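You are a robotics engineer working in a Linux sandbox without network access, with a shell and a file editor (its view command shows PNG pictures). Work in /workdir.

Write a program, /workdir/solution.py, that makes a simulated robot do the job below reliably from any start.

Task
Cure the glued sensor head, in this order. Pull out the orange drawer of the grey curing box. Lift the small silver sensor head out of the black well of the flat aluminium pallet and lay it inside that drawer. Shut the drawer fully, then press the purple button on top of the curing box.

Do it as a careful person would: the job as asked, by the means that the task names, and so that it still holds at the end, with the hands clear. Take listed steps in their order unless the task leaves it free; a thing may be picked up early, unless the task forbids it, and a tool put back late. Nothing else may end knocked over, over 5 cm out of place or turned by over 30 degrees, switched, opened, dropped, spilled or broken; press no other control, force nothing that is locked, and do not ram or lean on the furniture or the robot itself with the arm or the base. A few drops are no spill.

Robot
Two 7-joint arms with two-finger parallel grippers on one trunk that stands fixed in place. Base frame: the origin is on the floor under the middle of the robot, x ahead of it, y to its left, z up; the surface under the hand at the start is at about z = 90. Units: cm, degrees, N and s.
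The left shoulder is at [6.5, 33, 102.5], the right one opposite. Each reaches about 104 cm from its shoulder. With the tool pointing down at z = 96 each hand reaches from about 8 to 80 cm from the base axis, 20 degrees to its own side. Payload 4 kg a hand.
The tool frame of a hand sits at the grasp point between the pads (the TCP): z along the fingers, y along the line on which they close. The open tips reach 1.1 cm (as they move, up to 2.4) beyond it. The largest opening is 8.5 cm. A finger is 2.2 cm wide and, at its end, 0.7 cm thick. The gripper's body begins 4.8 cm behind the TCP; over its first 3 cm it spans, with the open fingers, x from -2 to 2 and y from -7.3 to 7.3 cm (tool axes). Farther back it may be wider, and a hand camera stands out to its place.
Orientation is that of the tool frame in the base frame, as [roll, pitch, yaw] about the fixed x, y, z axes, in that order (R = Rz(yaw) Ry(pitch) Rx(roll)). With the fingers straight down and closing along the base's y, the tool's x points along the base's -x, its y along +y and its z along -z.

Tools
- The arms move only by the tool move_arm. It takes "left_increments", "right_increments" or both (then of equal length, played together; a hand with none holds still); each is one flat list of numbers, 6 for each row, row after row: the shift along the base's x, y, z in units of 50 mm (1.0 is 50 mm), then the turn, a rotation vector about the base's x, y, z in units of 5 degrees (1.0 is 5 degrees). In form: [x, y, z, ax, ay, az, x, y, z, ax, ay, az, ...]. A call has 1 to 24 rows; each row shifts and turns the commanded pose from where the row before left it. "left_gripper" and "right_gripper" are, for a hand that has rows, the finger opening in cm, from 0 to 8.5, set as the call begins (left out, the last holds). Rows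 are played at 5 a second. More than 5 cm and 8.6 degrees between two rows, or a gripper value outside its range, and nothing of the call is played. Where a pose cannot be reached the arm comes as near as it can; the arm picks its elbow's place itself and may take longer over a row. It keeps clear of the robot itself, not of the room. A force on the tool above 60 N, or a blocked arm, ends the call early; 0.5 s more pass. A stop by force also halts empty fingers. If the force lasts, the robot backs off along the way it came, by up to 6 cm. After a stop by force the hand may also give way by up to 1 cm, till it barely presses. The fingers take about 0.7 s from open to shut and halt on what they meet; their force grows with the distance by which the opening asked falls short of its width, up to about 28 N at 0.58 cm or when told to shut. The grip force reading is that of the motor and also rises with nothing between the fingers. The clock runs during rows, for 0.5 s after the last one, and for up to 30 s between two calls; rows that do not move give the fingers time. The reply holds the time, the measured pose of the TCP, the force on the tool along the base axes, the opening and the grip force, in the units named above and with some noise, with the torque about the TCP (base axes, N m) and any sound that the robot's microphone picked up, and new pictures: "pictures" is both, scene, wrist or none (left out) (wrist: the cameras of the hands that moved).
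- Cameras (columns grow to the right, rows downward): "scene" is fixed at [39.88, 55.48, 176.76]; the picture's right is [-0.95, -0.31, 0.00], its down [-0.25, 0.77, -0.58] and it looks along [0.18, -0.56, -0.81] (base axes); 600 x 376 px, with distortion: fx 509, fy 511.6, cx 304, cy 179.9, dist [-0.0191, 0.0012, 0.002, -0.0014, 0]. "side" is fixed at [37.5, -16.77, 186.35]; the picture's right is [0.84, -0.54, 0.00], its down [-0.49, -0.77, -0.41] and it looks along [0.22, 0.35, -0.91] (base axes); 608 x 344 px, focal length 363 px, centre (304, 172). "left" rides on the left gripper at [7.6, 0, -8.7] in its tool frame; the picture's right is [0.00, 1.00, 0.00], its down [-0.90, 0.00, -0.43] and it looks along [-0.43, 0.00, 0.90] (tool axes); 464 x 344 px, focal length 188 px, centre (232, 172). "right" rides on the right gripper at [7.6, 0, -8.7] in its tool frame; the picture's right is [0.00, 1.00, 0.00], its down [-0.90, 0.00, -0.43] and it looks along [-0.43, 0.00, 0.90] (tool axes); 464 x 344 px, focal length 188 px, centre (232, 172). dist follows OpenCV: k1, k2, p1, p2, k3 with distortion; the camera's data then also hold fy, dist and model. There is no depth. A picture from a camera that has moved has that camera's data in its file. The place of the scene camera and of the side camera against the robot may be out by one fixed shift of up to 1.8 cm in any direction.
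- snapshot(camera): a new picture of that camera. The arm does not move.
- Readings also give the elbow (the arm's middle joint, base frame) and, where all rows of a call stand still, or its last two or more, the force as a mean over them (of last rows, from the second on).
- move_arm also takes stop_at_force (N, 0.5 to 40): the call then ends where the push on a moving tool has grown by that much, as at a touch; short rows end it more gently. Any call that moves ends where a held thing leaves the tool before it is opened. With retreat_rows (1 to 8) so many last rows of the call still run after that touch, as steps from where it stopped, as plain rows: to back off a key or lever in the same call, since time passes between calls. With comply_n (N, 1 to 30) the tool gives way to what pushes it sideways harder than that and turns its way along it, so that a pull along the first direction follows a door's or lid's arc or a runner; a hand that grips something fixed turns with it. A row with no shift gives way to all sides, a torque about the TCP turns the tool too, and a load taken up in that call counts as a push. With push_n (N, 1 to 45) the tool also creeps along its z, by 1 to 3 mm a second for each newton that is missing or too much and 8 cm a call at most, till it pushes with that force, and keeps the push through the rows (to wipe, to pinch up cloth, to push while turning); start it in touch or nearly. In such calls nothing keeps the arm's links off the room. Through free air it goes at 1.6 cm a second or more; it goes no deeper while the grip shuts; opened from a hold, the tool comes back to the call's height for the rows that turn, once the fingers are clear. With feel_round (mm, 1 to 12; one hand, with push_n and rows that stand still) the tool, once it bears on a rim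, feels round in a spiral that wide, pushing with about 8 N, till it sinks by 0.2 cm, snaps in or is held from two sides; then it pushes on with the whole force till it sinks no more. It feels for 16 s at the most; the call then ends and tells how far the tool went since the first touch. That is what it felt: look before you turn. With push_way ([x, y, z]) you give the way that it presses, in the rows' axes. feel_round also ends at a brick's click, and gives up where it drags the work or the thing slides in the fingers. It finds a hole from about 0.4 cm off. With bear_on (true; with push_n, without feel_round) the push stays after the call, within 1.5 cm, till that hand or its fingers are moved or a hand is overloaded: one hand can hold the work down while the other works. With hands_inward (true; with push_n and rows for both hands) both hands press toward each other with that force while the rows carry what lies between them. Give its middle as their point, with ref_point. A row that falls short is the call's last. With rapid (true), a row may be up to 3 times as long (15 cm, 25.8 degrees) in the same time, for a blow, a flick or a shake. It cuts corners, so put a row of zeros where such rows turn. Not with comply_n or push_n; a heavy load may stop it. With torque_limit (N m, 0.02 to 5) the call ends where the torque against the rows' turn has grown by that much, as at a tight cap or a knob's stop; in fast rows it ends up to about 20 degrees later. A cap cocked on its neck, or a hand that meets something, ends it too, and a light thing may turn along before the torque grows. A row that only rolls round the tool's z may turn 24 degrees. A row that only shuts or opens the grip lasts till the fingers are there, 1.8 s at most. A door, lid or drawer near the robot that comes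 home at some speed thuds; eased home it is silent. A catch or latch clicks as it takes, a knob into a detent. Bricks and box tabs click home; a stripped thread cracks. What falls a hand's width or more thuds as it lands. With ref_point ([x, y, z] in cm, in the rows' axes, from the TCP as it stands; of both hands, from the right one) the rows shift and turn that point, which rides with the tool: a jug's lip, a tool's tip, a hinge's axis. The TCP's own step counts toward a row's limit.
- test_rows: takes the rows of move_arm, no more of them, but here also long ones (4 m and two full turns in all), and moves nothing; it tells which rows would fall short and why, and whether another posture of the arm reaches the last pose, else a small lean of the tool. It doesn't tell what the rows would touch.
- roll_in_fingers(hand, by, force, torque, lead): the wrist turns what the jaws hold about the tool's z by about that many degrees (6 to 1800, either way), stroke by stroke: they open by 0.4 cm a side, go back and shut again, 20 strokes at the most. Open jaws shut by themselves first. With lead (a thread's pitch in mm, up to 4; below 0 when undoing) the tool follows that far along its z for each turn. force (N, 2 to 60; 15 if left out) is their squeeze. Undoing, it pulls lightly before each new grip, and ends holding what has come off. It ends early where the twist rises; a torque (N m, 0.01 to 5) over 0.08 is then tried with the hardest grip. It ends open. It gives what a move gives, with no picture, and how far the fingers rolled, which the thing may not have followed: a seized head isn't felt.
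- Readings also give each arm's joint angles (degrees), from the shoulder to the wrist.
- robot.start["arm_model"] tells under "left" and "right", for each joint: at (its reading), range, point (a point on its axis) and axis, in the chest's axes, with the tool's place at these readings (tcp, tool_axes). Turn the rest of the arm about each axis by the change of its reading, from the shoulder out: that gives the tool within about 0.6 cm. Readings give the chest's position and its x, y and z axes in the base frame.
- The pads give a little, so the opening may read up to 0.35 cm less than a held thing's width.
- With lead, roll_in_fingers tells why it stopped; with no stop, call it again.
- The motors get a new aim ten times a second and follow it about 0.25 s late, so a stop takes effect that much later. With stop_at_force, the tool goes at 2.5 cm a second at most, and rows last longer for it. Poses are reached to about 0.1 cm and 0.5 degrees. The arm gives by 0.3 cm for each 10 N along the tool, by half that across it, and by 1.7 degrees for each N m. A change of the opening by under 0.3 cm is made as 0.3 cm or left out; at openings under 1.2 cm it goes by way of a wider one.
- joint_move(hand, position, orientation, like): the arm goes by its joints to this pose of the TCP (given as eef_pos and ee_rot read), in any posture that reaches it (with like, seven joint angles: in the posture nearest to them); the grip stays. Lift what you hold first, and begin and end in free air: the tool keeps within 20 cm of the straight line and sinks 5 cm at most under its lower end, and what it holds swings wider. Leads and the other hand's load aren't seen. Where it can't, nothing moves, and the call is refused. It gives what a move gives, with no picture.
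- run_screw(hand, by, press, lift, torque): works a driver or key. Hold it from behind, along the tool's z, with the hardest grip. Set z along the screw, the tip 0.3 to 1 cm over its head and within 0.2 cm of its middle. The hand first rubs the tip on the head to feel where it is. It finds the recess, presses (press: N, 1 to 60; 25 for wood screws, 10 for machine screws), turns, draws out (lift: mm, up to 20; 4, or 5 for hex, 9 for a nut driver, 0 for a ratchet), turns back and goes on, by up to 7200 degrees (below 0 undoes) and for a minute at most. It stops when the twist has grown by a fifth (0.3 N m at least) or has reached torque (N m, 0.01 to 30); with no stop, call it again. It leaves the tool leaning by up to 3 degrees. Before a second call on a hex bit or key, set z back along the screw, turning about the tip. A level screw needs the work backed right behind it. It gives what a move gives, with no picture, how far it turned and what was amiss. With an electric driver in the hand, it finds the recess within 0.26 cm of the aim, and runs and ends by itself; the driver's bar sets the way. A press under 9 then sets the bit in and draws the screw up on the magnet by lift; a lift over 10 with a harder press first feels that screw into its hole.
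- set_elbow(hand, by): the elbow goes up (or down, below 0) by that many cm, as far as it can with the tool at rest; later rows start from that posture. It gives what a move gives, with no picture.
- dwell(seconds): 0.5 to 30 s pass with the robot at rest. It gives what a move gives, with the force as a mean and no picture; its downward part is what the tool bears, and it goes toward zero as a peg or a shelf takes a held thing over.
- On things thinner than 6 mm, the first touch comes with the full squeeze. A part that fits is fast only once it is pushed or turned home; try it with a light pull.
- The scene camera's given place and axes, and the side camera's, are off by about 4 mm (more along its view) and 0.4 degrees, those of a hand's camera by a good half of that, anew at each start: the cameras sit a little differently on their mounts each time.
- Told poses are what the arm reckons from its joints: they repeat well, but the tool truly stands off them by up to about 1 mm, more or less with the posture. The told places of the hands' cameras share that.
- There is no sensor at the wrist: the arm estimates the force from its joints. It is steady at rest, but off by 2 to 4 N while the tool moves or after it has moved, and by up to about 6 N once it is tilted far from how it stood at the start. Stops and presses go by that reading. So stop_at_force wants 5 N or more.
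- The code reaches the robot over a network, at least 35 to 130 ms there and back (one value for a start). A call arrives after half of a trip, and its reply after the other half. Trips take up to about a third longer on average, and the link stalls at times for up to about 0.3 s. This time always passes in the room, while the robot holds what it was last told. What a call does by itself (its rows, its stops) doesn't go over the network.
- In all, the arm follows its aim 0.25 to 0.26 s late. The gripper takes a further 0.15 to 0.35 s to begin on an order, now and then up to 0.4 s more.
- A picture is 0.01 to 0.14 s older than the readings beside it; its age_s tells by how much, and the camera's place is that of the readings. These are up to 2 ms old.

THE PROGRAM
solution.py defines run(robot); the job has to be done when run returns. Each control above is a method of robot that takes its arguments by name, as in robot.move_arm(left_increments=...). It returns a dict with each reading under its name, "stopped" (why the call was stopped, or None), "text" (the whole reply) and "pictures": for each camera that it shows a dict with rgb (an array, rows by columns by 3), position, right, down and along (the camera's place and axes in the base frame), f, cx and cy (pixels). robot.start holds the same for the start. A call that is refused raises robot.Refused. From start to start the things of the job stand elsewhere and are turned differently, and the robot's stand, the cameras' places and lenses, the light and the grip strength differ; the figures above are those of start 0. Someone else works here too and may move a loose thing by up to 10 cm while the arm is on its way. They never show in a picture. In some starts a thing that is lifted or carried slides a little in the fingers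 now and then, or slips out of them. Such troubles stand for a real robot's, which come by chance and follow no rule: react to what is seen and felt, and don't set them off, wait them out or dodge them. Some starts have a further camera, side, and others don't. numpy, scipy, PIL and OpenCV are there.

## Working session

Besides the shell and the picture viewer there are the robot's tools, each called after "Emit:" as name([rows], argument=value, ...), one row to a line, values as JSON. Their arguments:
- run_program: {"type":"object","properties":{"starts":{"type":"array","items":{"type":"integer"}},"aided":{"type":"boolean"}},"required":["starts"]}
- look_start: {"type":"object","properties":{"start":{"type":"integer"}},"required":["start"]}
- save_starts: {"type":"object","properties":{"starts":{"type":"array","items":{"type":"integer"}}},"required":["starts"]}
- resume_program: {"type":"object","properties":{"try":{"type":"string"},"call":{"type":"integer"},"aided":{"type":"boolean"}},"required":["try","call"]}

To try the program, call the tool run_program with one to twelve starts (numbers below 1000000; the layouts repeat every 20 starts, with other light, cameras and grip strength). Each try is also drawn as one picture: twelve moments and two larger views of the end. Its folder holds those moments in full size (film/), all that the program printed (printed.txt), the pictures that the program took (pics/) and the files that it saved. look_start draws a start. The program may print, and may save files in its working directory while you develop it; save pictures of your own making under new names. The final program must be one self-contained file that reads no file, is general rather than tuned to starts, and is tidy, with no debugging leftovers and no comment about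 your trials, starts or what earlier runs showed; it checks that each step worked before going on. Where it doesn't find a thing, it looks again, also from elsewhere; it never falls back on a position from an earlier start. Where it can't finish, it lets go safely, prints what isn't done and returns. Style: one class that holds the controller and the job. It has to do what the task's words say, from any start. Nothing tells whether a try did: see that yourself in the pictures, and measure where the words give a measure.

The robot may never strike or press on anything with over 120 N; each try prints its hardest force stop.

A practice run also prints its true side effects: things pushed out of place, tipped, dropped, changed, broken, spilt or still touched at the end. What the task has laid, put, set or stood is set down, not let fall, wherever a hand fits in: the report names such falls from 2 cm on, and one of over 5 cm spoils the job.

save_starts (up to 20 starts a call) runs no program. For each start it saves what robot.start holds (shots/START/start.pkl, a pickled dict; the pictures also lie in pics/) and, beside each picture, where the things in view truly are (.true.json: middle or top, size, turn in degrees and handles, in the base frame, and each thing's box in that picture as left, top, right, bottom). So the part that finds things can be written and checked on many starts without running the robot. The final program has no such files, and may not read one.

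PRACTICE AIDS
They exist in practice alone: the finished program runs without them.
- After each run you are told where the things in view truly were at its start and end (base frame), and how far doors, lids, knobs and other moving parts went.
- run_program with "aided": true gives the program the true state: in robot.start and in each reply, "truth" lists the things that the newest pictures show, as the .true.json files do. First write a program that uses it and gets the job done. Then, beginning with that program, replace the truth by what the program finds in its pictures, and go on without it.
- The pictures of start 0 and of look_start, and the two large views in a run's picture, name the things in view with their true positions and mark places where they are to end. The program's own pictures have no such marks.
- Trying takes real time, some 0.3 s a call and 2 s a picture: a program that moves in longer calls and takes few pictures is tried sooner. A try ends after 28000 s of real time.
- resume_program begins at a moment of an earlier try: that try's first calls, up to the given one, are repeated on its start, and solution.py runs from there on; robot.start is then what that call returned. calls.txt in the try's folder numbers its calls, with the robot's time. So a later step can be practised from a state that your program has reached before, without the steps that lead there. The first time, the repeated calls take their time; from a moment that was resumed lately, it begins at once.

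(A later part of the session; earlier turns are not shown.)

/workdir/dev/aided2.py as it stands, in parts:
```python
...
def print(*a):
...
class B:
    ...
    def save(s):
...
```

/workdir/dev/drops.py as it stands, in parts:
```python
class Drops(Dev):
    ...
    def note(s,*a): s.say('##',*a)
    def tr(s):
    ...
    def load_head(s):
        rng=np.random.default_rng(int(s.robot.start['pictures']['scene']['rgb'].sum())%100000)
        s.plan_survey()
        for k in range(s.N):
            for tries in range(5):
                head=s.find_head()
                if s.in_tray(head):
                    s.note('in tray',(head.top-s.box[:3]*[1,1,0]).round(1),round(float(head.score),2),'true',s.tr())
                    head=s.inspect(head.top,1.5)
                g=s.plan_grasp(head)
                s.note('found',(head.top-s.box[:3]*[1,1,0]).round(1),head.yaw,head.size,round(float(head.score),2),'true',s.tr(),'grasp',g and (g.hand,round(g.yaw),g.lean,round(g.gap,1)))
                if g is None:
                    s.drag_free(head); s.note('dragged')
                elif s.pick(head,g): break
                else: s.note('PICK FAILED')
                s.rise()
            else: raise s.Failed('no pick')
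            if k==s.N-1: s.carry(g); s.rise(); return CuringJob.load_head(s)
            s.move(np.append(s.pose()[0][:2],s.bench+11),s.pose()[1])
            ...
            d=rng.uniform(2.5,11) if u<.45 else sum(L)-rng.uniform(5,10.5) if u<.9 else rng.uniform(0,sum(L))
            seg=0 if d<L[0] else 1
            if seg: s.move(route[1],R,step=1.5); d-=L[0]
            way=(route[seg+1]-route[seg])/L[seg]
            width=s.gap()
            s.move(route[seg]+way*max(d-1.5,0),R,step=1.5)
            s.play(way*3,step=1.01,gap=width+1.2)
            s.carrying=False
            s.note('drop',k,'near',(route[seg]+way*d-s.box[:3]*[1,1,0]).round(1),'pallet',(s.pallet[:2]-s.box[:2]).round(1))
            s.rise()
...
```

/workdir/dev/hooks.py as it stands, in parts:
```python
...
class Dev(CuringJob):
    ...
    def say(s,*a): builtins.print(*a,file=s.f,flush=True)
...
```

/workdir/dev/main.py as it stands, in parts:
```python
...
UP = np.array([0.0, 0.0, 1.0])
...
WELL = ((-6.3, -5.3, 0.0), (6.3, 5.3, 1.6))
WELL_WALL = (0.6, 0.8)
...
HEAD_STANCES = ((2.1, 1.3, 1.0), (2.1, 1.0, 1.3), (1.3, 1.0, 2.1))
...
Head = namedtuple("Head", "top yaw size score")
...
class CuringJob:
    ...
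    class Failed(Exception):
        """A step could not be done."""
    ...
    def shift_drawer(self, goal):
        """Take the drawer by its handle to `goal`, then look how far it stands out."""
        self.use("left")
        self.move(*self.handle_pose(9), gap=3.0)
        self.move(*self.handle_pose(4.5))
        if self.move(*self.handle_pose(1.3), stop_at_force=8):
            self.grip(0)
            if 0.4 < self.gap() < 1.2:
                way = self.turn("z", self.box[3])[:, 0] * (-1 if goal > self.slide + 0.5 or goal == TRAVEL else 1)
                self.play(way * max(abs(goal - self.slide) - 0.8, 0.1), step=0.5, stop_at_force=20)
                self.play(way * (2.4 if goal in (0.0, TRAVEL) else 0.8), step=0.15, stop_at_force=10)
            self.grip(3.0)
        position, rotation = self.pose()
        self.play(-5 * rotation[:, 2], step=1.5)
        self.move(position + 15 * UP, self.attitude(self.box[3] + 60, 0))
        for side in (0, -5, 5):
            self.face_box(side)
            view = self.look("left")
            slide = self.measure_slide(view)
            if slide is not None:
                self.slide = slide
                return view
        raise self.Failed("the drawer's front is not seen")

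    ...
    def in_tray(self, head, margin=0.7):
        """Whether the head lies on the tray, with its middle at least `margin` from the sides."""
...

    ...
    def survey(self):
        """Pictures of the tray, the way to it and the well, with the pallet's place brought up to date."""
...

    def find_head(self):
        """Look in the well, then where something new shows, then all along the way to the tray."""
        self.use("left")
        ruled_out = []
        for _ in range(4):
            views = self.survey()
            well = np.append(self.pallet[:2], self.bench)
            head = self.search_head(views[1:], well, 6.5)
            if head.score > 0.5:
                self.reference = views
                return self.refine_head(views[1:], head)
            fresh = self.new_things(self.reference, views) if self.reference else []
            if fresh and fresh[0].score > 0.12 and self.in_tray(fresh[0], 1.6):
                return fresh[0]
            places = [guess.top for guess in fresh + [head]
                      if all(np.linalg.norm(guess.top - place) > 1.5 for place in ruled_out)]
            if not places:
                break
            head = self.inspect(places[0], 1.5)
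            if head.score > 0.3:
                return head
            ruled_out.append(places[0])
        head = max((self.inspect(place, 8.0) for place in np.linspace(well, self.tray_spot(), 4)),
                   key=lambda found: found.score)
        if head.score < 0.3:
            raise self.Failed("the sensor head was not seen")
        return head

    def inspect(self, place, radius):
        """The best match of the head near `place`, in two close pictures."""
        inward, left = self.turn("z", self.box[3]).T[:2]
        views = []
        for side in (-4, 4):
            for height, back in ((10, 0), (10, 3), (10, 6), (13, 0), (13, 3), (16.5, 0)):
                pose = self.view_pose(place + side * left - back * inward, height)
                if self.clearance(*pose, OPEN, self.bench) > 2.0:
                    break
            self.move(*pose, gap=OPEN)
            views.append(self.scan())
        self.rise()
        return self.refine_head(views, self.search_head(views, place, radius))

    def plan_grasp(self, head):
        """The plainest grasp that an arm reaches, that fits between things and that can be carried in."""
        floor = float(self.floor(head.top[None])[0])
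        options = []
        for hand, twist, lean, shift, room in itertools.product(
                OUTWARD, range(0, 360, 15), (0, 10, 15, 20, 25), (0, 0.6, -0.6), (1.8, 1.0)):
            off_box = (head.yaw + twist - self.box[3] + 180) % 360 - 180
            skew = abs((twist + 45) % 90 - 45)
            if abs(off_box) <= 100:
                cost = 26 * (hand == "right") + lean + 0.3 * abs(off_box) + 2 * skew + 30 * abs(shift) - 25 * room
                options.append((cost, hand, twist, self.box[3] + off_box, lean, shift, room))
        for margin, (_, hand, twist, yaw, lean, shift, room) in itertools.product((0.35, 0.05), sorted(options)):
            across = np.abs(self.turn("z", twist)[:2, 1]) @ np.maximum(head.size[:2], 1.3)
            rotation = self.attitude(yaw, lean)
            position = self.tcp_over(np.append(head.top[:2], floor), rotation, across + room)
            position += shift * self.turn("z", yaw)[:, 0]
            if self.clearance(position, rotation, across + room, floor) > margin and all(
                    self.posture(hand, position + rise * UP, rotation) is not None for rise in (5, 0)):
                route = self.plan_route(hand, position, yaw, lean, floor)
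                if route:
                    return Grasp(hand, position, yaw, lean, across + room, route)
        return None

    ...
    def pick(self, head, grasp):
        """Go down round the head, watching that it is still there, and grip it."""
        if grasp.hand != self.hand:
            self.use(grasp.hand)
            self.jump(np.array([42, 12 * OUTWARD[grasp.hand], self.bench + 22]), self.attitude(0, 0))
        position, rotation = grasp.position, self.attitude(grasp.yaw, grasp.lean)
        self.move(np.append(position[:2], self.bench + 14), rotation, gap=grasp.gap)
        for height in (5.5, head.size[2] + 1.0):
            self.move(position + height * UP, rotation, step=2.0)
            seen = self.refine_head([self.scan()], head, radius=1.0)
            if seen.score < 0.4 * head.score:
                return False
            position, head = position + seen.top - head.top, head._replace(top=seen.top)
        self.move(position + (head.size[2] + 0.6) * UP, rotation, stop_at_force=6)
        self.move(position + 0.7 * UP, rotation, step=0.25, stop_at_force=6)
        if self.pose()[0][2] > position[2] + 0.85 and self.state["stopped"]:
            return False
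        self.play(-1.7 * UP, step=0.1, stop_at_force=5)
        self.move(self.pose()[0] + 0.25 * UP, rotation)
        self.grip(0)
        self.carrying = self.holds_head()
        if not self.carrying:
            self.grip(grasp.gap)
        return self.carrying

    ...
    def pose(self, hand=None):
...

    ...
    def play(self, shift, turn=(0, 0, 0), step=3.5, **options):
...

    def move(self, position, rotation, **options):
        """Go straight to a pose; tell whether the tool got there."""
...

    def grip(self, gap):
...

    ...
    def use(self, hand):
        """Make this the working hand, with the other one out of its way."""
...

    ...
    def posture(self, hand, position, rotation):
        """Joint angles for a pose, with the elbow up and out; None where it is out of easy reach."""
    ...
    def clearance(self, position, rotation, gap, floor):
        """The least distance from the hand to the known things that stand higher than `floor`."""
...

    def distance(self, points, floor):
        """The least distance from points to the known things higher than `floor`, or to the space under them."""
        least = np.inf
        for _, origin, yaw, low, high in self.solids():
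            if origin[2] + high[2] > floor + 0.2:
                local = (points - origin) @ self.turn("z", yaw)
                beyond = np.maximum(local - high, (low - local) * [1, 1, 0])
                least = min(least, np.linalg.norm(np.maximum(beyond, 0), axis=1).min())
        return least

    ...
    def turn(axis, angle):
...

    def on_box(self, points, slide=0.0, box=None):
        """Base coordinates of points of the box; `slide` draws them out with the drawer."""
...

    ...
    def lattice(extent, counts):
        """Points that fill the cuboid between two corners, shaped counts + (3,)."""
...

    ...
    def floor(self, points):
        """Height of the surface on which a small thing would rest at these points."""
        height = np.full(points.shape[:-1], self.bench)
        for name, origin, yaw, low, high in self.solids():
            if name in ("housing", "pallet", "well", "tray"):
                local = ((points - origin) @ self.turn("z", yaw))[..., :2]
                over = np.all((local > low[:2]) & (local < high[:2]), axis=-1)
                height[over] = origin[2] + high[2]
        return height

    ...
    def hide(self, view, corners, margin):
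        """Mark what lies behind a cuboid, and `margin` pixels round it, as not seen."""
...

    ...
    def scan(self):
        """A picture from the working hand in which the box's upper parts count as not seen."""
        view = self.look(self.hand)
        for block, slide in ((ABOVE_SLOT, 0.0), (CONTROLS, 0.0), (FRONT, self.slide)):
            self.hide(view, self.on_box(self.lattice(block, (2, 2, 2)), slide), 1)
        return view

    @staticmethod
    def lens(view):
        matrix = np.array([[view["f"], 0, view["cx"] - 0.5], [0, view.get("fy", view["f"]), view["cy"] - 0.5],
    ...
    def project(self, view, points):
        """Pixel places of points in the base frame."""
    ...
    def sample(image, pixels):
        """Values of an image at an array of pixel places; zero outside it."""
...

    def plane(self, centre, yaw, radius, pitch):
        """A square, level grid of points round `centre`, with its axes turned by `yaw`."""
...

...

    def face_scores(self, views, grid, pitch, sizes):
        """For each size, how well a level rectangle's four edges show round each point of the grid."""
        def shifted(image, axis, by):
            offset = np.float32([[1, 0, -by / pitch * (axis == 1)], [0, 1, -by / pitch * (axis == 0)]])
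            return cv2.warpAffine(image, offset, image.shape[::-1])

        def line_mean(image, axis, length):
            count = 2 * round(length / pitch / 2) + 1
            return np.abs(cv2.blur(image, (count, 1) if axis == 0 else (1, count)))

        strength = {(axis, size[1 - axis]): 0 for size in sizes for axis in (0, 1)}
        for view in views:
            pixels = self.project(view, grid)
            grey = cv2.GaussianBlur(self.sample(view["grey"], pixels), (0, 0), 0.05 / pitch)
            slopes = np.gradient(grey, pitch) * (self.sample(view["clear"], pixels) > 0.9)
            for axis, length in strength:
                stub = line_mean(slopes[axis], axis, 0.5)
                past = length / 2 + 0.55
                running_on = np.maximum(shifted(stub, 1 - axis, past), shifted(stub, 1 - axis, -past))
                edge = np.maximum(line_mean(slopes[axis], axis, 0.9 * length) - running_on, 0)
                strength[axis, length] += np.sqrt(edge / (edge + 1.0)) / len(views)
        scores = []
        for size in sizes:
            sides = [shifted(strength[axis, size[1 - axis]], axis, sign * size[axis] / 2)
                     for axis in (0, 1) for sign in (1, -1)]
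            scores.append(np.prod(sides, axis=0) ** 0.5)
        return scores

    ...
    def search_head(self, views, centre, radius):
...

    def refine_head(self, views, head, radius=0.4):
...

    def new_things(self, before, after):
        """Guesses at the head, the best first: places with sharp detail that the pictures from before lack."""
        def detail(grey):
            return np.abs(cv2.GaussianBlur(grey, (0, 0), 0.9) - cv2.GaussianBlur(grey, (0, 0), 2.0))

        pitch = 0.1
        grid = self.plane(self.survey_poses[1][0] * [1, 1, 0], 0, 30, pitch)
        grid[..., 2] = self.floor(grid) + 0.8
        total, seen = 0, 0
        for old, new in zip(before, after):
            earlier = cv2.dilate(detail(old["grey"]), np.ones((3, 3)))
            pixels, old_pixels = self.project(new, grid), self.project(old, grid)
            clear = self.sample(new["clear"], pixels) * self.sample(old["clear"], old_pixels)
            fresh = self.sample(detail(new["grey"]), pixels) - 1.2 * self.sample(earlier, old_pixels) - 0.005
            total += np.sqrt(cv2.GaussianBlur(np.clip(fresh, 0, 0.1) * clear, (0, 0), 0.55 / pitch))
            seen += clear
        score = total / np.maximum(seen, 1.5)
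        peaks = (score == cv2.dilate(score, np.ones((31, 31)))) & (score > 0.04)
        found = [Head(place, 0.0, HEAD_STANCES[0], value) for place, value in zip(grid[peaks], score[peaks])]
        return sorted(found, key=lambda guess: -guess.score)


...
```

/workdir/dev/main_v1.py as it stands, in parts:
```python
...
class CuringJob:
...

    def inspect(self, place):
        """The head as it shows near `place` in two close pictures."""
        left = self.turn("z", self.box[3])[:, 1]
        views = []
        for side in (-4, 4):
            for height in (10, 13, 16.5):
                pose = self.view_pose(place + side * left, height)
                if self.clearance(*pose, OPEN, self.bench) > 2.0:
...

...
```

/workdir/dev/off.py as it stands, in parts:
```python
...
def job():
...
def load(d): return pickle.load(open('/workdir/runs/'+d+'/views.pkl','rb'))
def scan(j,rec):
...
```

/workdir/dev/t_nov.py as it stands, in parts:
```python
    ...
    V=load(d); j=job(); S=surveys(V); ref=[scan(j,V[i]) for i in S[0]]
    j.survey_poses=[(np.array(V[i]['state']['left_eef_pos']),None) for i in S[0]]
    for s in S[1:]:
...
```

```bash
cd /workdir/dev && cat > t_crop.py <<'E'
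from off import *
import cv2
from PIL import Image, ImageDraw
def crops(items,out,half=30,sc=4,cols=6):
    ims=[]
    for d,i in items:
        V=load(d) if isinstance(d,str) else d
        j=job(); v=scan(j,V[i]); t=None
        for k in range(i,-1,-1):
            t=V[k]['truth'].get('sensor head')
            if t: break
        c=j.project(v,np.array(t['centre'])); x,y=int(c[0]),int(c[1])
        im=Image.fromarray(V[i]['pic']['rgb']).crop((x-half,y-half,x+half,y+half)).resize((2*half*sc,)*2,Image.BICUBIC)
        ImageDraw.Draw(im).text((3,3),f"{i} {t['yaw']} {t['tilt']}",fill=(255,0,0)); ims.append(im)
    w=2*half*sc; W=Image.new('RGB',(w*cols,w*((len(ims)+cols-1)//cols)))
    for k,im in enumerate(ims): W.paste(im,(w*(k%cols),w*(k//cols)))
    W.save(out)
if __name__=='__main__':
    items=[]
    for d,sl in (('009_start0',slice(0,12)),('009_start4',slice(0,24,2))):
        V=load(d); idx=[i for i,v in enumerate(V) if 'inspect' in v['caller']]
        if d.endswith('0'): idx=idx[:4]+idx[8:12]+[i for i,v in enumerate(V) if 'pick' in v['caller']][-8:-4]
        else: idx=idx[0:24:2]+[i for i,v in enumerate(V) if 'pick' in v['caller']][2:20:3]
        items+=[(V,i) for i in idx]
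    crops(items,'/tmp/a.png',half=28,sc=4)
E
python t_crop.py; cd ..; sed -n '400,420p' runs/009_start4/trace.txt | sed -e 's/ j \[[^]]*\]//' | cut -c1-130;  sed -n '455,472p' runs/009_start7/trace.txt | sed -e 's/ j \[[^]]*\]//' | cut -c1-130
```

```text
## found [-14.7 -22.1  92.6] 84 (2.1, 1.3, 1.0) 0.77 true ([-14.7, -22.2, 92.1], 82.0, 0) grasp ('left', 99, 0, np.float64(3.6))
  mv 379.3 l [48.63, -13.6, 104.08] [-180, 0, -81] F [-0.6, 0.1, 0.0] g 3.6  
  mv 380.4 l [48.64, -13.58, 99.43] [-180, 0, -81] F [-0.5, 0.4, 0.0] g 3.6  
  look 72 left ([48.6, -13.6, 92.1], 82.0, 0)
refine_head Head(top=([ 48.66, -13.54,  92.64]), yaw=np.int64(84), size=(2.1, 1.3, 1.0), score=(0.8429211)) (0.1s)
  mv 381.5 l [48.74, -13.56, 95.92] [180, 0, -81] F [-0.5, -0.2, 0.6] g 3.6  
  look 73 left ([48.6, -13.6, 92.1], 82.0, 0)
refine_head Head(top=([ 48.62, -13.54,  92.64]), yaw=np.int64(84), size=(2.1, 1.3, 1.0), score=(0.8337274)) (0.1s)
  mv 382.4 l [48.56, -13.59, 95.46] [180, 0, -81] F [0.3, 0.5, 1.2] g 3.6  
  mv 383.7 l [48.63, -13.47, 94.66] [-180, 0, -81] F [-1.5, -1.0, 2.4] g 3.6  
  mv 386.9 l [48.69, -13.51, 93.92] [-180, 0, -81] F [0.1, 1.0, 2.4] g 3.6 STOP 
  mv 387.6 l [48.67, -13.51, 94.14] [-180, 0, -81] F [0.4, 0.0, 0.4] g 3.6  
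  mv 394.0 l [48.62, -13.53, 94.19] [-180, 0, -81] F [-1.8, -0.3, 1.8] g 1.63  
pick True (0.2s)
  mv 395.7 l [48.63, -13.53, 100.95] [-180, 0, -81] F [1.5, 0.5, 0.8] g 0.0  
  mv 399.6 l [44.47, -16.67, 101.13] [180, 0, 180] F [-0.3, 0.4, -0.1] g 0.0  
  mv 401.0 l [44.5, -16.65, 96.15] [180, 0, 180] F [0.2, -0.6, 0.9] g 0.0  
  mv 402.9 l [50.96, -11.96, 96.26] [180, 0, 180] F [-0.9, -0.6, 0.0] g 0.0  
  mv 404.1 l [53.3, -10.18, 96.26] [180, 0, 180] F [0.6, -0.7, -0.4] g 1.19  
## drop 8 near [-11.2 -19.6  96.2] pallet [-18.8 -25.3]
  mv 405.2 l [53.31, -10.21, 100.32] [-180, 0, 180] F [-0.3, 0.0, -0.2] g 1.19  
## found [-2.  -9.2 91. ] 0 (2.1, 1.0, 1.3) 0.61 true ([-2.1, -9.2, 90.6], 0.0, 90) grasp ('left', 75, 15, np.float64(4.2))
  mv 448.6 l [56.32, 13.9, 103.75] [-180, 15, -105] F [-0.4, 0.5, 1.4] g 4.2  
  mv 449.8 l [56.42, 13.93, 97.87] [180, 15, -105] F [-0.7, -0.4, 2.7] g 4.2  
  look 83 left ([56.4, 14.4, 90.6], 0.0, 90)
refine_head Head(top=([56.38, 13.44, 90.96]), yaw=np.int64(-9), size=(2.1, 1.0, 1.3), score=(0.45641312)) (0.1s)
  mv 451.1 l [56.32, 12.93, 94.57] [-180, 15, -105] F [-0.8, -0.7, 2.2] g 4.2  
  look 84 left ([56.4, 14.4, 90.6], 0.0, 90)
refine_head Head(top=([56.28, 12.99, 90.96]), yaw=np.int64(3), size=(2.1, 1.0, 1.3), score=(0.4163752)) (0.1s)
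  mv 452.2 l [56.12, 12.5, 94.23] [-180, 15, -105] F [-1.2, -0.6, 2.2] g 4.2  
  mv 453.9 l [56.09, 12.48, 93.04] [180, 15, -105] F [-2.5, -0.7, 1.9] g 4.2  
  mv 456.9 l [56.11, 12.46, 92.42] [180, 15, -105] F [-0.6, -1.2, 3.0] g 4.2 STOP 
  mv 457.7 l [56.12, 12.49, 92.64] [-180, 15, -105] F [-1.1, -0.5, 2.4] g 4.2  
  mv 459.9 l [56.11, 12.48, 92.64] [-180, 15, -105] F [-1.2, -0.5, 2.5] g 0.0  
  mv 462.0 l [56.11, 12.48, 92.64] [-180, 15, -105] F [-1.2, -0.4, 2.5] g 4.17  
pick False (0.2s)
## PICK FAILED
  mv 463.2 l [56.1, 12.52, 96.72] [-180, 15, -105] F [-1.0, 0.2, 2.2] g 4.17  
  mv 464.4 l [56.12, 12.46, 106.35] [180, 15, -105] F [-1.0, 0.3, 2.0] g 4.17  
```

View /tmp/a.png

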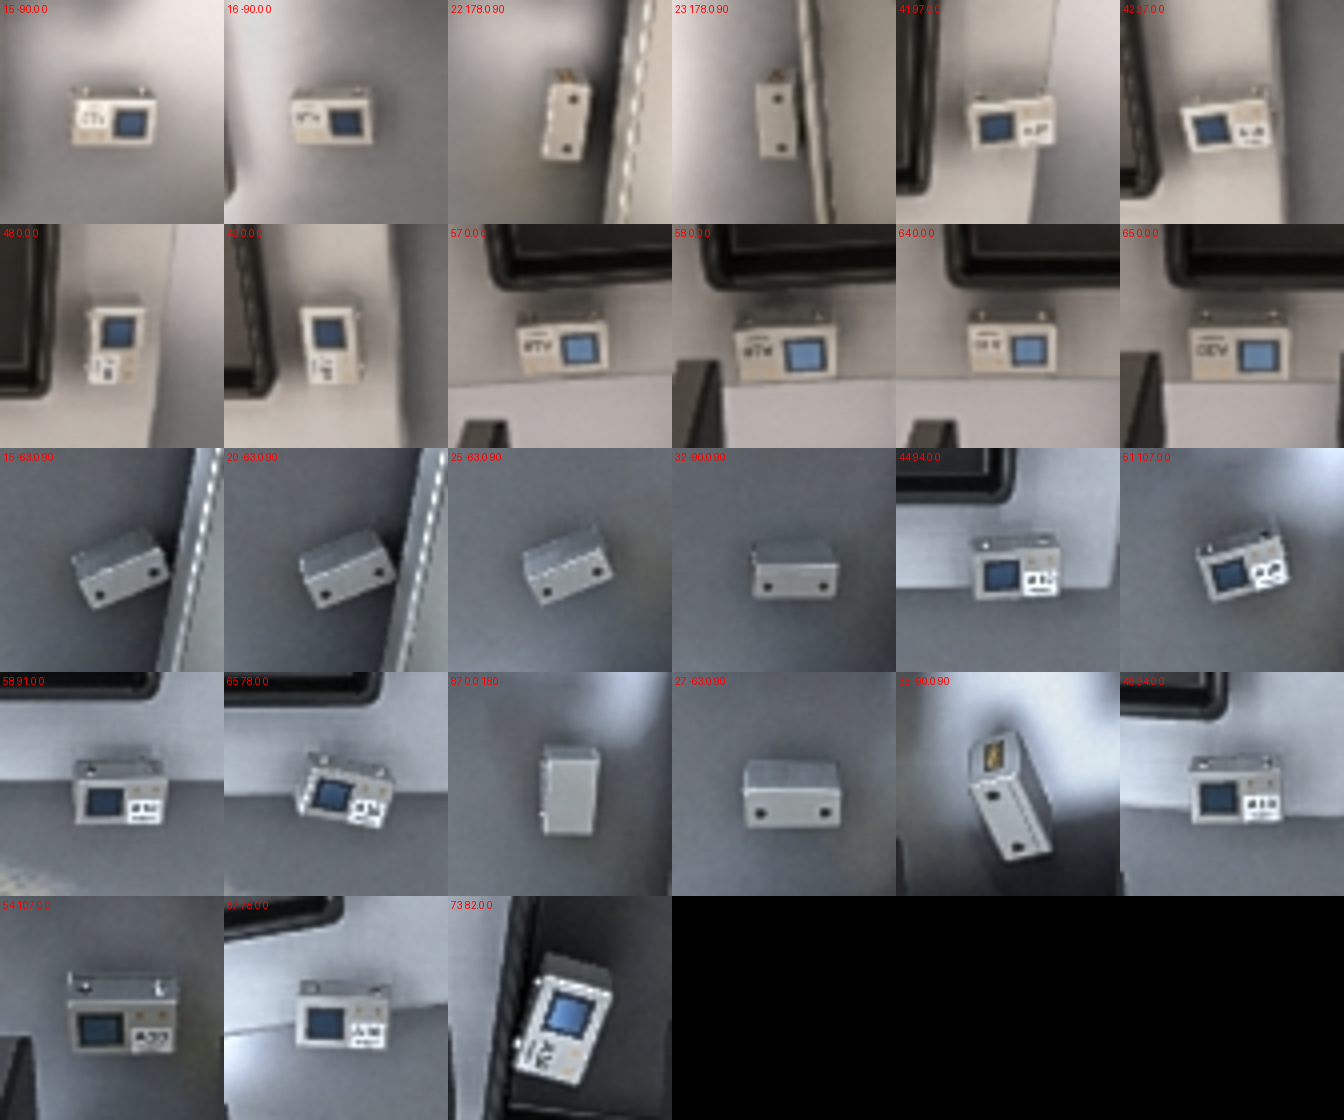

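```bash
cd /workdir/dev && cat > data.py <<'E'
from off import *
import glob,os
def dataset(pats):
    """(kind, run, [indices], truth, V)"""
    out=[]
    for d in sorted(os.path.basename(x) for p in pats for x in glob.glob('/workdir/runs/'+p)):
        V=load(d); t=None; i=0; T=[]
        for v in V:
            t=v['truth'].get('sensor head',t); T.append(t)
        seen=set()
        while i<len(V):
            c=V[i]['caller']
            if 'inspect' in c:
                n=2
                out.append(('inspect',d,list(range(i,i+n)),T[i+n-1],V)); i+=n
            elif 'survey' in c:
                out.append(('survey',d,[i,i+1,i+2],T[i+2],V)); i+=3
            elif 'pick' in c:
                out.append(('pick',d,[i],T[i],V)); i+=1
            else: i+=1
    return out
def stance(j,t):
    c=np.array(t['centre']); h=2*(c[2]-float(j.floor(c[None])[0])+j.bench-90)
    if t['tilt'] in (0,180) or t['tilt']<10 or t['tilt']>170: return 0
    return 2 if h>1.75 else 1
E
cat > cub.py <<'E'
import numpy as np, cv2, itertools
from main import *
P=dict(sig=0.6,k=0.05,tang=0.5,run=1.0,pw=0.5,seg=0.55,side=1.0,comb='mean')
def slopes(view):
    g=cv2.GaussianBlur(view['grey'],(0,0),P['sig'])
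    return np.dstack(np.gradient(g)[::-1])*(view['clear'][...,None])
def cuboid_scores(j,views,centres,yaw,size):
    frame=j.turn('z',yaw); half=np.array(size)/2
    total=0; weight=0
    for view in views:
        if 'sl' not in view: view['sl']=slopes(view)
        eye=(view['position']-centres.mean(axis=0))@frame
        for axis,(s1,s2) in itertools.product(range(3),itertools.product((1,-1),repeat=2)):
            a,b=(axis+1)%3,(axis+2)%3
            if s1*eye[a]<half[a] and s2*eye[b]<half[b]: continue
            mid=np.zeros(3); mid[a]=s1*half[a]; mid[b]=s2*half[b]
            ends=[j.project(view,centres+(mid+s*half[axis]*np.eye(3)[axis])@frame.T) for s in (-1,1)]
            along=ends[1]-ends[0]; length=np.linalg.norm(along,axis=1); t=along/length[:,None]
            n=max(1,round(size[axis]/P['seg']))
            sh=np.linspace(0.1,0.9,3*n)
            px=np.concatenate([ends[0][:,None]+sh[:,None]*along[:,None],ends[0][:,None]-t[:,None]*np.array([2.5,4,5.5])[:,None],ends[1][:,None]+t[:,None]*np.array([2.5,4,5.5])[:,None]],axis=1).astype(np.float32)
            g=cv2.remap(view['sl'],px,None,cv2.INTER_LINEAR)
            vis=cv2.remap(view['clear'],px,None,cv2.INTER_LINEAR)[:,:3*n].mean(axis=1)
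            nor=(g[...,0]*t[:,None,1]-g[...,1]*t[:,None,0]).reshape(len(px),-1,3).mean(axis=2)
            tan=np.abs(g[...,0]*t[:,None,0]+g[...,1]*t[:,None,1]).reshape(len(px),-1,3).mean(axis=2)
            nor=np.abs(nor)
            e=np.maximum(nor[:,:n]-P['tang']*tan[:,:n]-P['run']*nor[:,n:].max(axis=1,keepdims=True),0)
            e=((e/(e+P['k']))**P['pw']).mean(axis=1)
            w=length*(1 if axis<2 and mid[2]>0 else P['side'])
            total=total+w*e; weight=weight+w*(0.3+0.7*vis)
    return total/weight
def match(j,views,centre,radius,pitch,stances,yaws,lifts=(0,),allr=False):
    grid=j.plane(centre*[1,1,0],0,radius,pitch).reshape(-1,3)
    grid=grid[np.linalg.norm((grid-centre)[:,:2],axis=1)<=radius+1e-6]
    grid[:,2]=j.floor(grid)
    grid=np.concatenate([grid+l*UP for l in lifts])
    res=[]
    for size,yaw in itertools.product(stances,yaws):
        sc=cuboid_scores(j,views,grid+size[2]/2*UP,yaw,size); k=sc.argmax()
        res.append(Head(grid[k]+size[2]*UP,yaw,size,sc[k]))
    if allr: return res
    return max(res,key=lambda h:h.score)
def full(j,views,centre,radius):
    res=match(j,views,centre,radius,0.12,HEAD_STANCES,range(0,180,12),allr=True)
    best=[]
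    for h in sorted(res,key=lambda h:-h.score)[:5]:
        best.append(match(j,views,h.top,0.25,0.05,[h.size],h.yaw+np.arange(-6,7,3),(-0.15,0,0.15)))
    return max(best,key=lambda h:h.score)
E
cat > t_cub.py <<'E'
from data import *
import cub,time
from multiprocessing import Pool
D=[x for x in dataset(os.environ.get('RUNS','009*').split()) if x[0]=='inspect']
seen=set(); E=[]
for x in D:
    V=x[4]; tcp=np.mean([V[i]['state']['left_eef_pos'] for i in x[2]],axis=0)
    pos=np.abs(tcp[1]-x[3]['centre'][1])<2 and -2<x[3]['centre'][0]-tcp[0]<9
    key=(x[1],tuple(x[3]['centre']),tuple(tcp.round(-0)) if not pos else 0)
    if key in seen: continue
    seen.add(key); E.append((x,pos,tcp))
def one(a):
    k,par,old=a; cub.P.update(par)
    (kind,d,idx,t,V),pos,tcp=E[k]; j=job(); vs=[scan(j,V[i]) for i in idx]; c=np.array(t['centre'])
    if not pos: g=tcp*[1,1,0]
    else: g=c+np.random.default_rng(k).uniform(-.5,.5,3)
    h=j.refine_head(vs,j.search_head(vs,g,1.5)) if old else cub.full(j,vs,g,1.5)
    return pos,np.linalg.norm((h.top-c)[:2]),abs((h.yaw-t['yaw']+90)%180-90),main.HEAD_STANCES.index(h.size),stance(j,t),h.score,d,idx[0]
def ev(par,old=False,show=False):
    t=time.time()
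    with Pool(os.cpu_count()) as p: R=p.map(one,[(k,par,old) for k in range(len(E))])
    Pp=[r for r in R if r[0]]; N=[r[5] for r in R if not r[0]]
    print('old' if old else par,'n',len(Pp),'bad',sum(r[1]>.45 or r[2]>15 for r in Pp),'stance',sum(r[3]!=r[4] for r in Pp),'err med %.2f'%np.median([r[1] for r in Pp]),'score min %.2f med %.2f'%(min(r[5] for r in Pp),np.median([r[5] for r in Pp])),'neg',np.round(sorted(N)[-3:],2),'%.0fs'%(time.time()-t))
    if show:
        for r in Pp:
            if r[1]>.45 or r[2]>15 or r[3]!=r[4]: print('   ',r[6:],np.round(r[1:6],2))
if __name__=='__main__':
    ev({},True,True); ev({},show=True)
E
nproc; OMP_NUM_THREADS=1 python t_cub.py
```

```text
2
old n 22 bad 2 stance 8 err med 0.18 score min 0.12 med 0.56 neg [0.37 0.41 0.45] 4s
    ('009_start0', 15) [0.21 0.   1.   0.   0.46]
    ('009_start0', 41) [0.25 1.   1.   0.   0.56]
    ('009_start0', 48) [ 1.02 90.    1.    0.    0.45]
    ('009_start4', 51) [0.23 0.   1.   0.   0.63]
    ('009_start7', 27) [0.17 0.   1.   0.   0.55]
    ('009_start7', 48) [0.17 0.   1.   0.   0.65]
    ('009_start7', 55) [0.06 0.   1.   0.   0.55]
    ('009_start7', 88) [1.17 9.   2.   1.   0.12]
{} n 22 bad 1 stance 2 err med 0.13 score min 0.23 med 0.59 neg [0.36 0.39 0.41] 6s
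    ('009_start0', 41) [0.24 1.   1.   0.   0.51]
    ('009_start0', 48) [0.32 3.   1.   0.   0.52]
    ('009_start7', 88) [ 1.27 37.    1.    1.    0.23]
```

```bash
cd /workdir && python - <<'E'
s=open('dev/main.py').read()
def rep(a,b):
    global s
    assert s.count(a)==1,(s.count(a),a)
    s=s.replace(a,b)
def between(a,b,new):
    global s
    i=s.index(a); k=s.index(b,i)
    s=s[:i]+new+s[k:]

between("    def face_scores(self","    def new_things(self",'''    def edge_support(self, view, starts, ends, pieces):
        """For many straight edges: how well each shows without running on, and how much it counts."""
        first, last = self.project(view, starts), self.project(view, ends)
        length = np.linalg.norm(last - first, axis=1, keepdims=True)
        along = (last - first) / length
        steps = np.hstack([np.linspace(0.1, 0.9, 3 * pieces) * length, 0 * length - [2.5, 4, 5.5], length + [2.5, 4, 5.5]])
        pixels = (first[:, None] + steps[..., None] * along[:, None]).astype(np.float32)
        dx, dy, clear = np.moveaxis(cv2.remap(view["slopes"], pixels, None, cv2.INTER_LINEAR), 2, 0)
        crosswise = np.abs((dx * along[:, 1:] - dy * along[:, :1]).reshape(len(first), -1, 3).mean(axis=2))
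        lengthwise = np.abs(dx * along[:, :1] + dy * along[:, 1:]).reshape(len(first), -1, 3).mean(axis=2)
        running_on = crosswise[:, pieces:].max(axis=1, keepdims=True)
        edge = np.maximum(crosswise - 0.5 * lengthwise - running_on, 0)[:, :pieces]
        support = np.sqrt(edge / (edge + 0.05)).mean(axis=1)
        return length[:, 0] * np.array([support, 0.3 + 0.7 * clear[:, :3 * pieces].mean(axis=1)])

    def match_head(self, views, spots, size, yaw):
        """The best of these resting places for the head, by the edges that would show of it."""
        frame, half = self.turn("z", yaw), np.array(size) / 2
        centres = spots + half[2] * UP
        total = 0
        for view, axis, signs in itertools.product(views, range(3), itertools.product((1, -1), repeat=2)):
            outward = np.insert(signs, axis, 0)
            eye = (view["position"] - centres.mean(axis=0)) @ frame
            if np.any(outward * eye > half):
                middle, reach = centres + frame @ (outward * half), frame[:, axis] * half[axis]
                total += self.edge_support(view, middle - reach, middle + reach, round(size[axis] / 0.55))
        scores = total[0] / total[1]
        return Head(spots[scores.argmax()] + size[2] * UP, yaw, size, scores.max())

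    def search_head(self, views, centre, radius=1.4):
        """The best match of the head, in any stance, on the surfaces near `centre`."""
        grid = self.plane(centre, 0, radius, 0.12).reshape(-1, 3)
        levels = [self.floor(grid + shift) for shift in self.plane(np.zeros(3), 0, 0.3, 0.3).reshape(-1, 3)]
        spots = np.unique(np.vstack([np.column_stack([grid[:, :2], level]) for level in levels]), axis=0)
        rough = [self.match_head(views, spots, size, yaw) for size in HEAD_STANCES for yaw in range(0, 180, 12)]
        return self.best([self.refine_head(views, head) for head in sorted(rough, key=lambda head: head.score)[-5:]])

    def refine_head(self, views, head, radius=0.25):
        """The best match close to an earlier one; the height is kept where there is but one picture."""
        grid = self.plane(head.top - head.size[2] * UP, 0, radius, 0.05).reshape(-1, 3)
        spots = np.vstack([grid + lift * UP for lift in ((0,) if len(views) == 1 else (-0.15, 0, 0.15))])
        return self.best([self.match_head(views, spots, head.size, head.yaw + by) for by in range(-6, 7, 3)])

    @staticmethod
    def best(heads):
        return max(heads, key=lambda head: head.score)

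    def brightest_in_well(self, view):
        """The middle of the brightest patch within the well's walls."""
        grid = self.plane(np.append(self.pallet[:2], self.bench + WELL[1][2] + 1.0), self.pallet[2], 7, 0.1)
        local = np.abs((grid[..., :2] - self.pallet[:2]) @ self.turn("z", self.pallet[2])[:2, :2])
        inside = np.all(local < np.subtract(WELL[1][:2], WELL_WALL[0]), axis=-1)
        grey = self.sample(view["grey"], self.project(view, grid))
        glow = cv2.GaussianBlur((grey - np.median(grey[inside])) * inside, (0, 0), 5)
        return grid[np.unravel_index(glow.argmax(), glow.shape)]

''')
rep('''            self.hide(view, self.on_box(self.lattice(block, (2, 2, 2)), slide), 1)
        return view
''','''            self.hide(view, self.on_box(self.lattice(block, (2, 2, 2)), slide), 1)
        dy, dx = np.gradient(cv2.GaussianBlur(view["grey"], (0, 0), 0.6)) * view["clear"]
        view["slopes"] = np.dstack([dx, dy, view["clear"]])
        return view
''')
rep('''"""A picture from the working hand in which the box's upper parts count as not seen."""''','''"""A picture from the working hand, with its slopes; the box's upper parts count as not seen."""''')

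between("    def find_head(self):","    def inspect(self, place, radius):",'''    def find_head(self):
        """Look in the well, then closely wherever something new shows."""
        self.use("left")
        ruled_out = []
        for _ in range(4):
            views = self.survey()
            head = self.search_head(views[1:], self.brightest_in_well(views[2]))
            if head.score > 0.55:
                self.reference = views
                return head
            fresh = self.new_things(self.reference, views) if self.reference else []
            if fresh and fresh[0].score > 0.12 and self.in_tray(fresh[0], 1.6):
                return fresh[0]
            guesses = [guess for guess in fresh + [head._replace(score=0.0)]
                       if all(np.linalg.norm(guess.top - place) > 1.5 for place in ruled_out)]
            if not guesses:
                break
            head = self.inspect(guesses[0].top)
            if head.score > (0.3 if guesses[0].score > 0.1 else 0.5):
                return head
            ruled_out.append(guesses[0].top)
        raise self.Failed("the sensor head was not seen")

''')
rep("def inspect(self, place, radius):","def inspect(self, place):")
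rep("return self.refine_head(views, self.search_head(views, place, radius))","return self.search_head(views, place)")
rep('''        floor = float(self.floor(head.top[None])[0])
        options = []''','''        floor = head.top[2] - head.size[2]
        options = []''')
rep('''        floor = float(self.floor(head.top[None])[0])
        ways''','''        floor = head.top[2] - head.size[2]
        ways''')
rep('''            if self.clearance(position, rotation, across + room, floor) > margin and all(
                    self.posture(hand, position + rise * UP, rotation) is not None for rise in (5, 0)):
''','''            fits = all(self.clearance(position, rotation, gap, floor) > margin
                       for gap in np.linspace(across + room, 0.8, 4))
            if fits and all(self.posture(hand, position + rise * UP, rotation) is not None for rise in (5, 0)):
''')
rep("if origin[2] + high[2] > floor + 0.2:","if origin[2] + high[2] > floor + 0.3:")
rep('''            if name in ("housing", "pallet", "well", "tray"):''','''            if name in ("housing", "pallet", "well", "tray", "wall"):''')
between("            seen = self.refine_head([self.scan()], head, radius=1.0)","        self.grip(0)\n        self.carrying",'''            seen = self.refine_head([self.scan()], head, radius=0.8)
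            if seen.score < 0.6 * head.score or np.linalg.norm(seen.top - head.top) > 0.55:
                return False
            position = grasp.position + seen.top - head.top
        self.move(position + (head.size[2] + 0.6) * UP, rotation, stop_at_force=6)
        if not self.move(position + 0.7 * UP, rotation, step=0.25, stop_at_force=6):
            return False
        if not self.play(-1.4 * UP, step=0.1, stop_at_force=5):
            position[2] = self.pose()[0][2]
        self.move(position + 0.25 * UP, rotation)
''')
open('dev/main.py','w').write(s)
d=open('dev/drops.py').read()
d=d.replace("s.inspect(head.top,1.5)","s.inspect(head.top)")
d=d.replace("s.note('found',(head.top-s.box[:3]*[1,1,0]).round(1),head.yaw,head.size,round(float(head.score),2),'true',s.tr(),'grasp',g and (g.hand,round(g.yaw),g.lean,round(g.gap,1)))",
"t=s.tr(); e=np.linalg.norm((head.top-s.box[:3]*[1,1,0]-t[0])[:2]); s.note('BAD' if e>.45 else 'ok','err %.1f'%e,int(head.yaw),'FSU'[HEAD_STANCES.index(head.size)],'%.2f'%head.score,'true',*t,g and (g.hand[0],round(g.yaw),g.lean,round(float(g.gap),1)))")
d=d.replace("s.note('drop',k,","s.say('drop',k,")
open('dev/drops.py','w').write(d)
E
sed -n '/def pick/,/def drag_free/p' dev/main.py; cd dev; cat > t_well.py <<'E'
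from data import *
import time
R=[]
for kind,d,idx,t,V in dataset(['009*']):
    if kind!='survey': continue
    j=job(); vs=[scan(j,V[i]) for i in idx]; j.pallet=next((p for p in map(j.spot_pallet,vs[::-1]) if p is not None),j.pallet)
    t0=time.time(); b=j.brightest_in_well(vs[2]); h=j.search_head(vs[1:],b); c=np.array(t['centre'])
    inw=np.all(np.abs((c-np.append(j.pallet[:2],0))@j.turn('z',j.pallet[2]))[:2]<[5.7,4.7])
    R.append((inw,h.score,np.linalg.norm((h.top-c)[:2]),np.linalg.norm((b-c)[:2]),time.time()-t0))
R=np.array(R,float); print(R[R[:,0]==1]); print(np.sort(R[R[:,0]==0][:,1])[-8:])
E
python t_well.py
```

```text
    def pick(self, head, grasp):
        """Go down round the head, watching that it is still there, and grip it."""
        if grasp.hand != self.hand:
            self.use(grasp.hand)
            self.jump(np.array([42, 12 * OUTWARD[grasp.hand], self.bench + 22]), self.attitude(0, 0))
        position, rotation = grasp.position, self.attitude(grasp.yaw, grasp.lean)
        self.move(np.append(position[:2], self.bench + 14), rotation, gap=grasp.gap)
        for height in (5.5, head.size[2] + 1.0):
            self.move(position + height * UP, rotation, step=2.0)
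            seen = self.refine_head([self.scan()], head, radius=0.8)
            if seen.score < 0.6 * head.score or np.linalg.norm(seen.top - head.top) > 0.55:
                return False
            position = grasp.position + seen.top - head.top
        self.move(position + (head.size[2] + 0.6) * UP, rotation, stop_at_force=6)
        if not self.move(position + 0.7 * UP, rotation, step=0.25, stop_at_force=6):
            return False
        if not self.play(-1.4 * UP, step=0.1, stop_at_force=5):
            position[2] = self.pose()[0][2]
        self.move(position + 0.25 * UP, rotation)
        self.grip(0)
        self.carrying = self.holds_head()
        if not self.carrying:
            self.grip(grasp.gap)
        return self.carrying

    def drag_free(self, head):
[[1.   0.79 0.16 0.54 0.72]
 [1.   0.78 0.03 0.32 0.66]
 [1.   0.71 0.1  0.1  0.69]
 [1.   0.72 0.14 0.4  0.81]
 [1.   0.67 0.17 0.22 0.75]
 [1.   0.74 0.15 0.1  0.67]
 [1.   0.76 0.1  0.1  0.68]
 [1.   0.78 0.06 0.1  0.64]
 [1.   0.81 0.1  0.32 0.68]
 [1.   0.77 0.14 0.4  0.64]
 [1.   0.77 0.09 0.22 0.64]]
[0.35 0.36 0.36 0.37 0.37 0.37 0.37 0.38]
```

```bash
cd /workdir && cat dev/main.py dev/hooks.py dev/drops.py > solution.py; python -c "import solution"; cat > dev/notes.sh <<'E'
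for d in /workdir/runs/$1; do echo == $(basename $d); grep -n "^##" $d/trace.txt | sed 's/## //; s/  */ /g' | cut -c1-120; done
E
```

```text
(no output)
```

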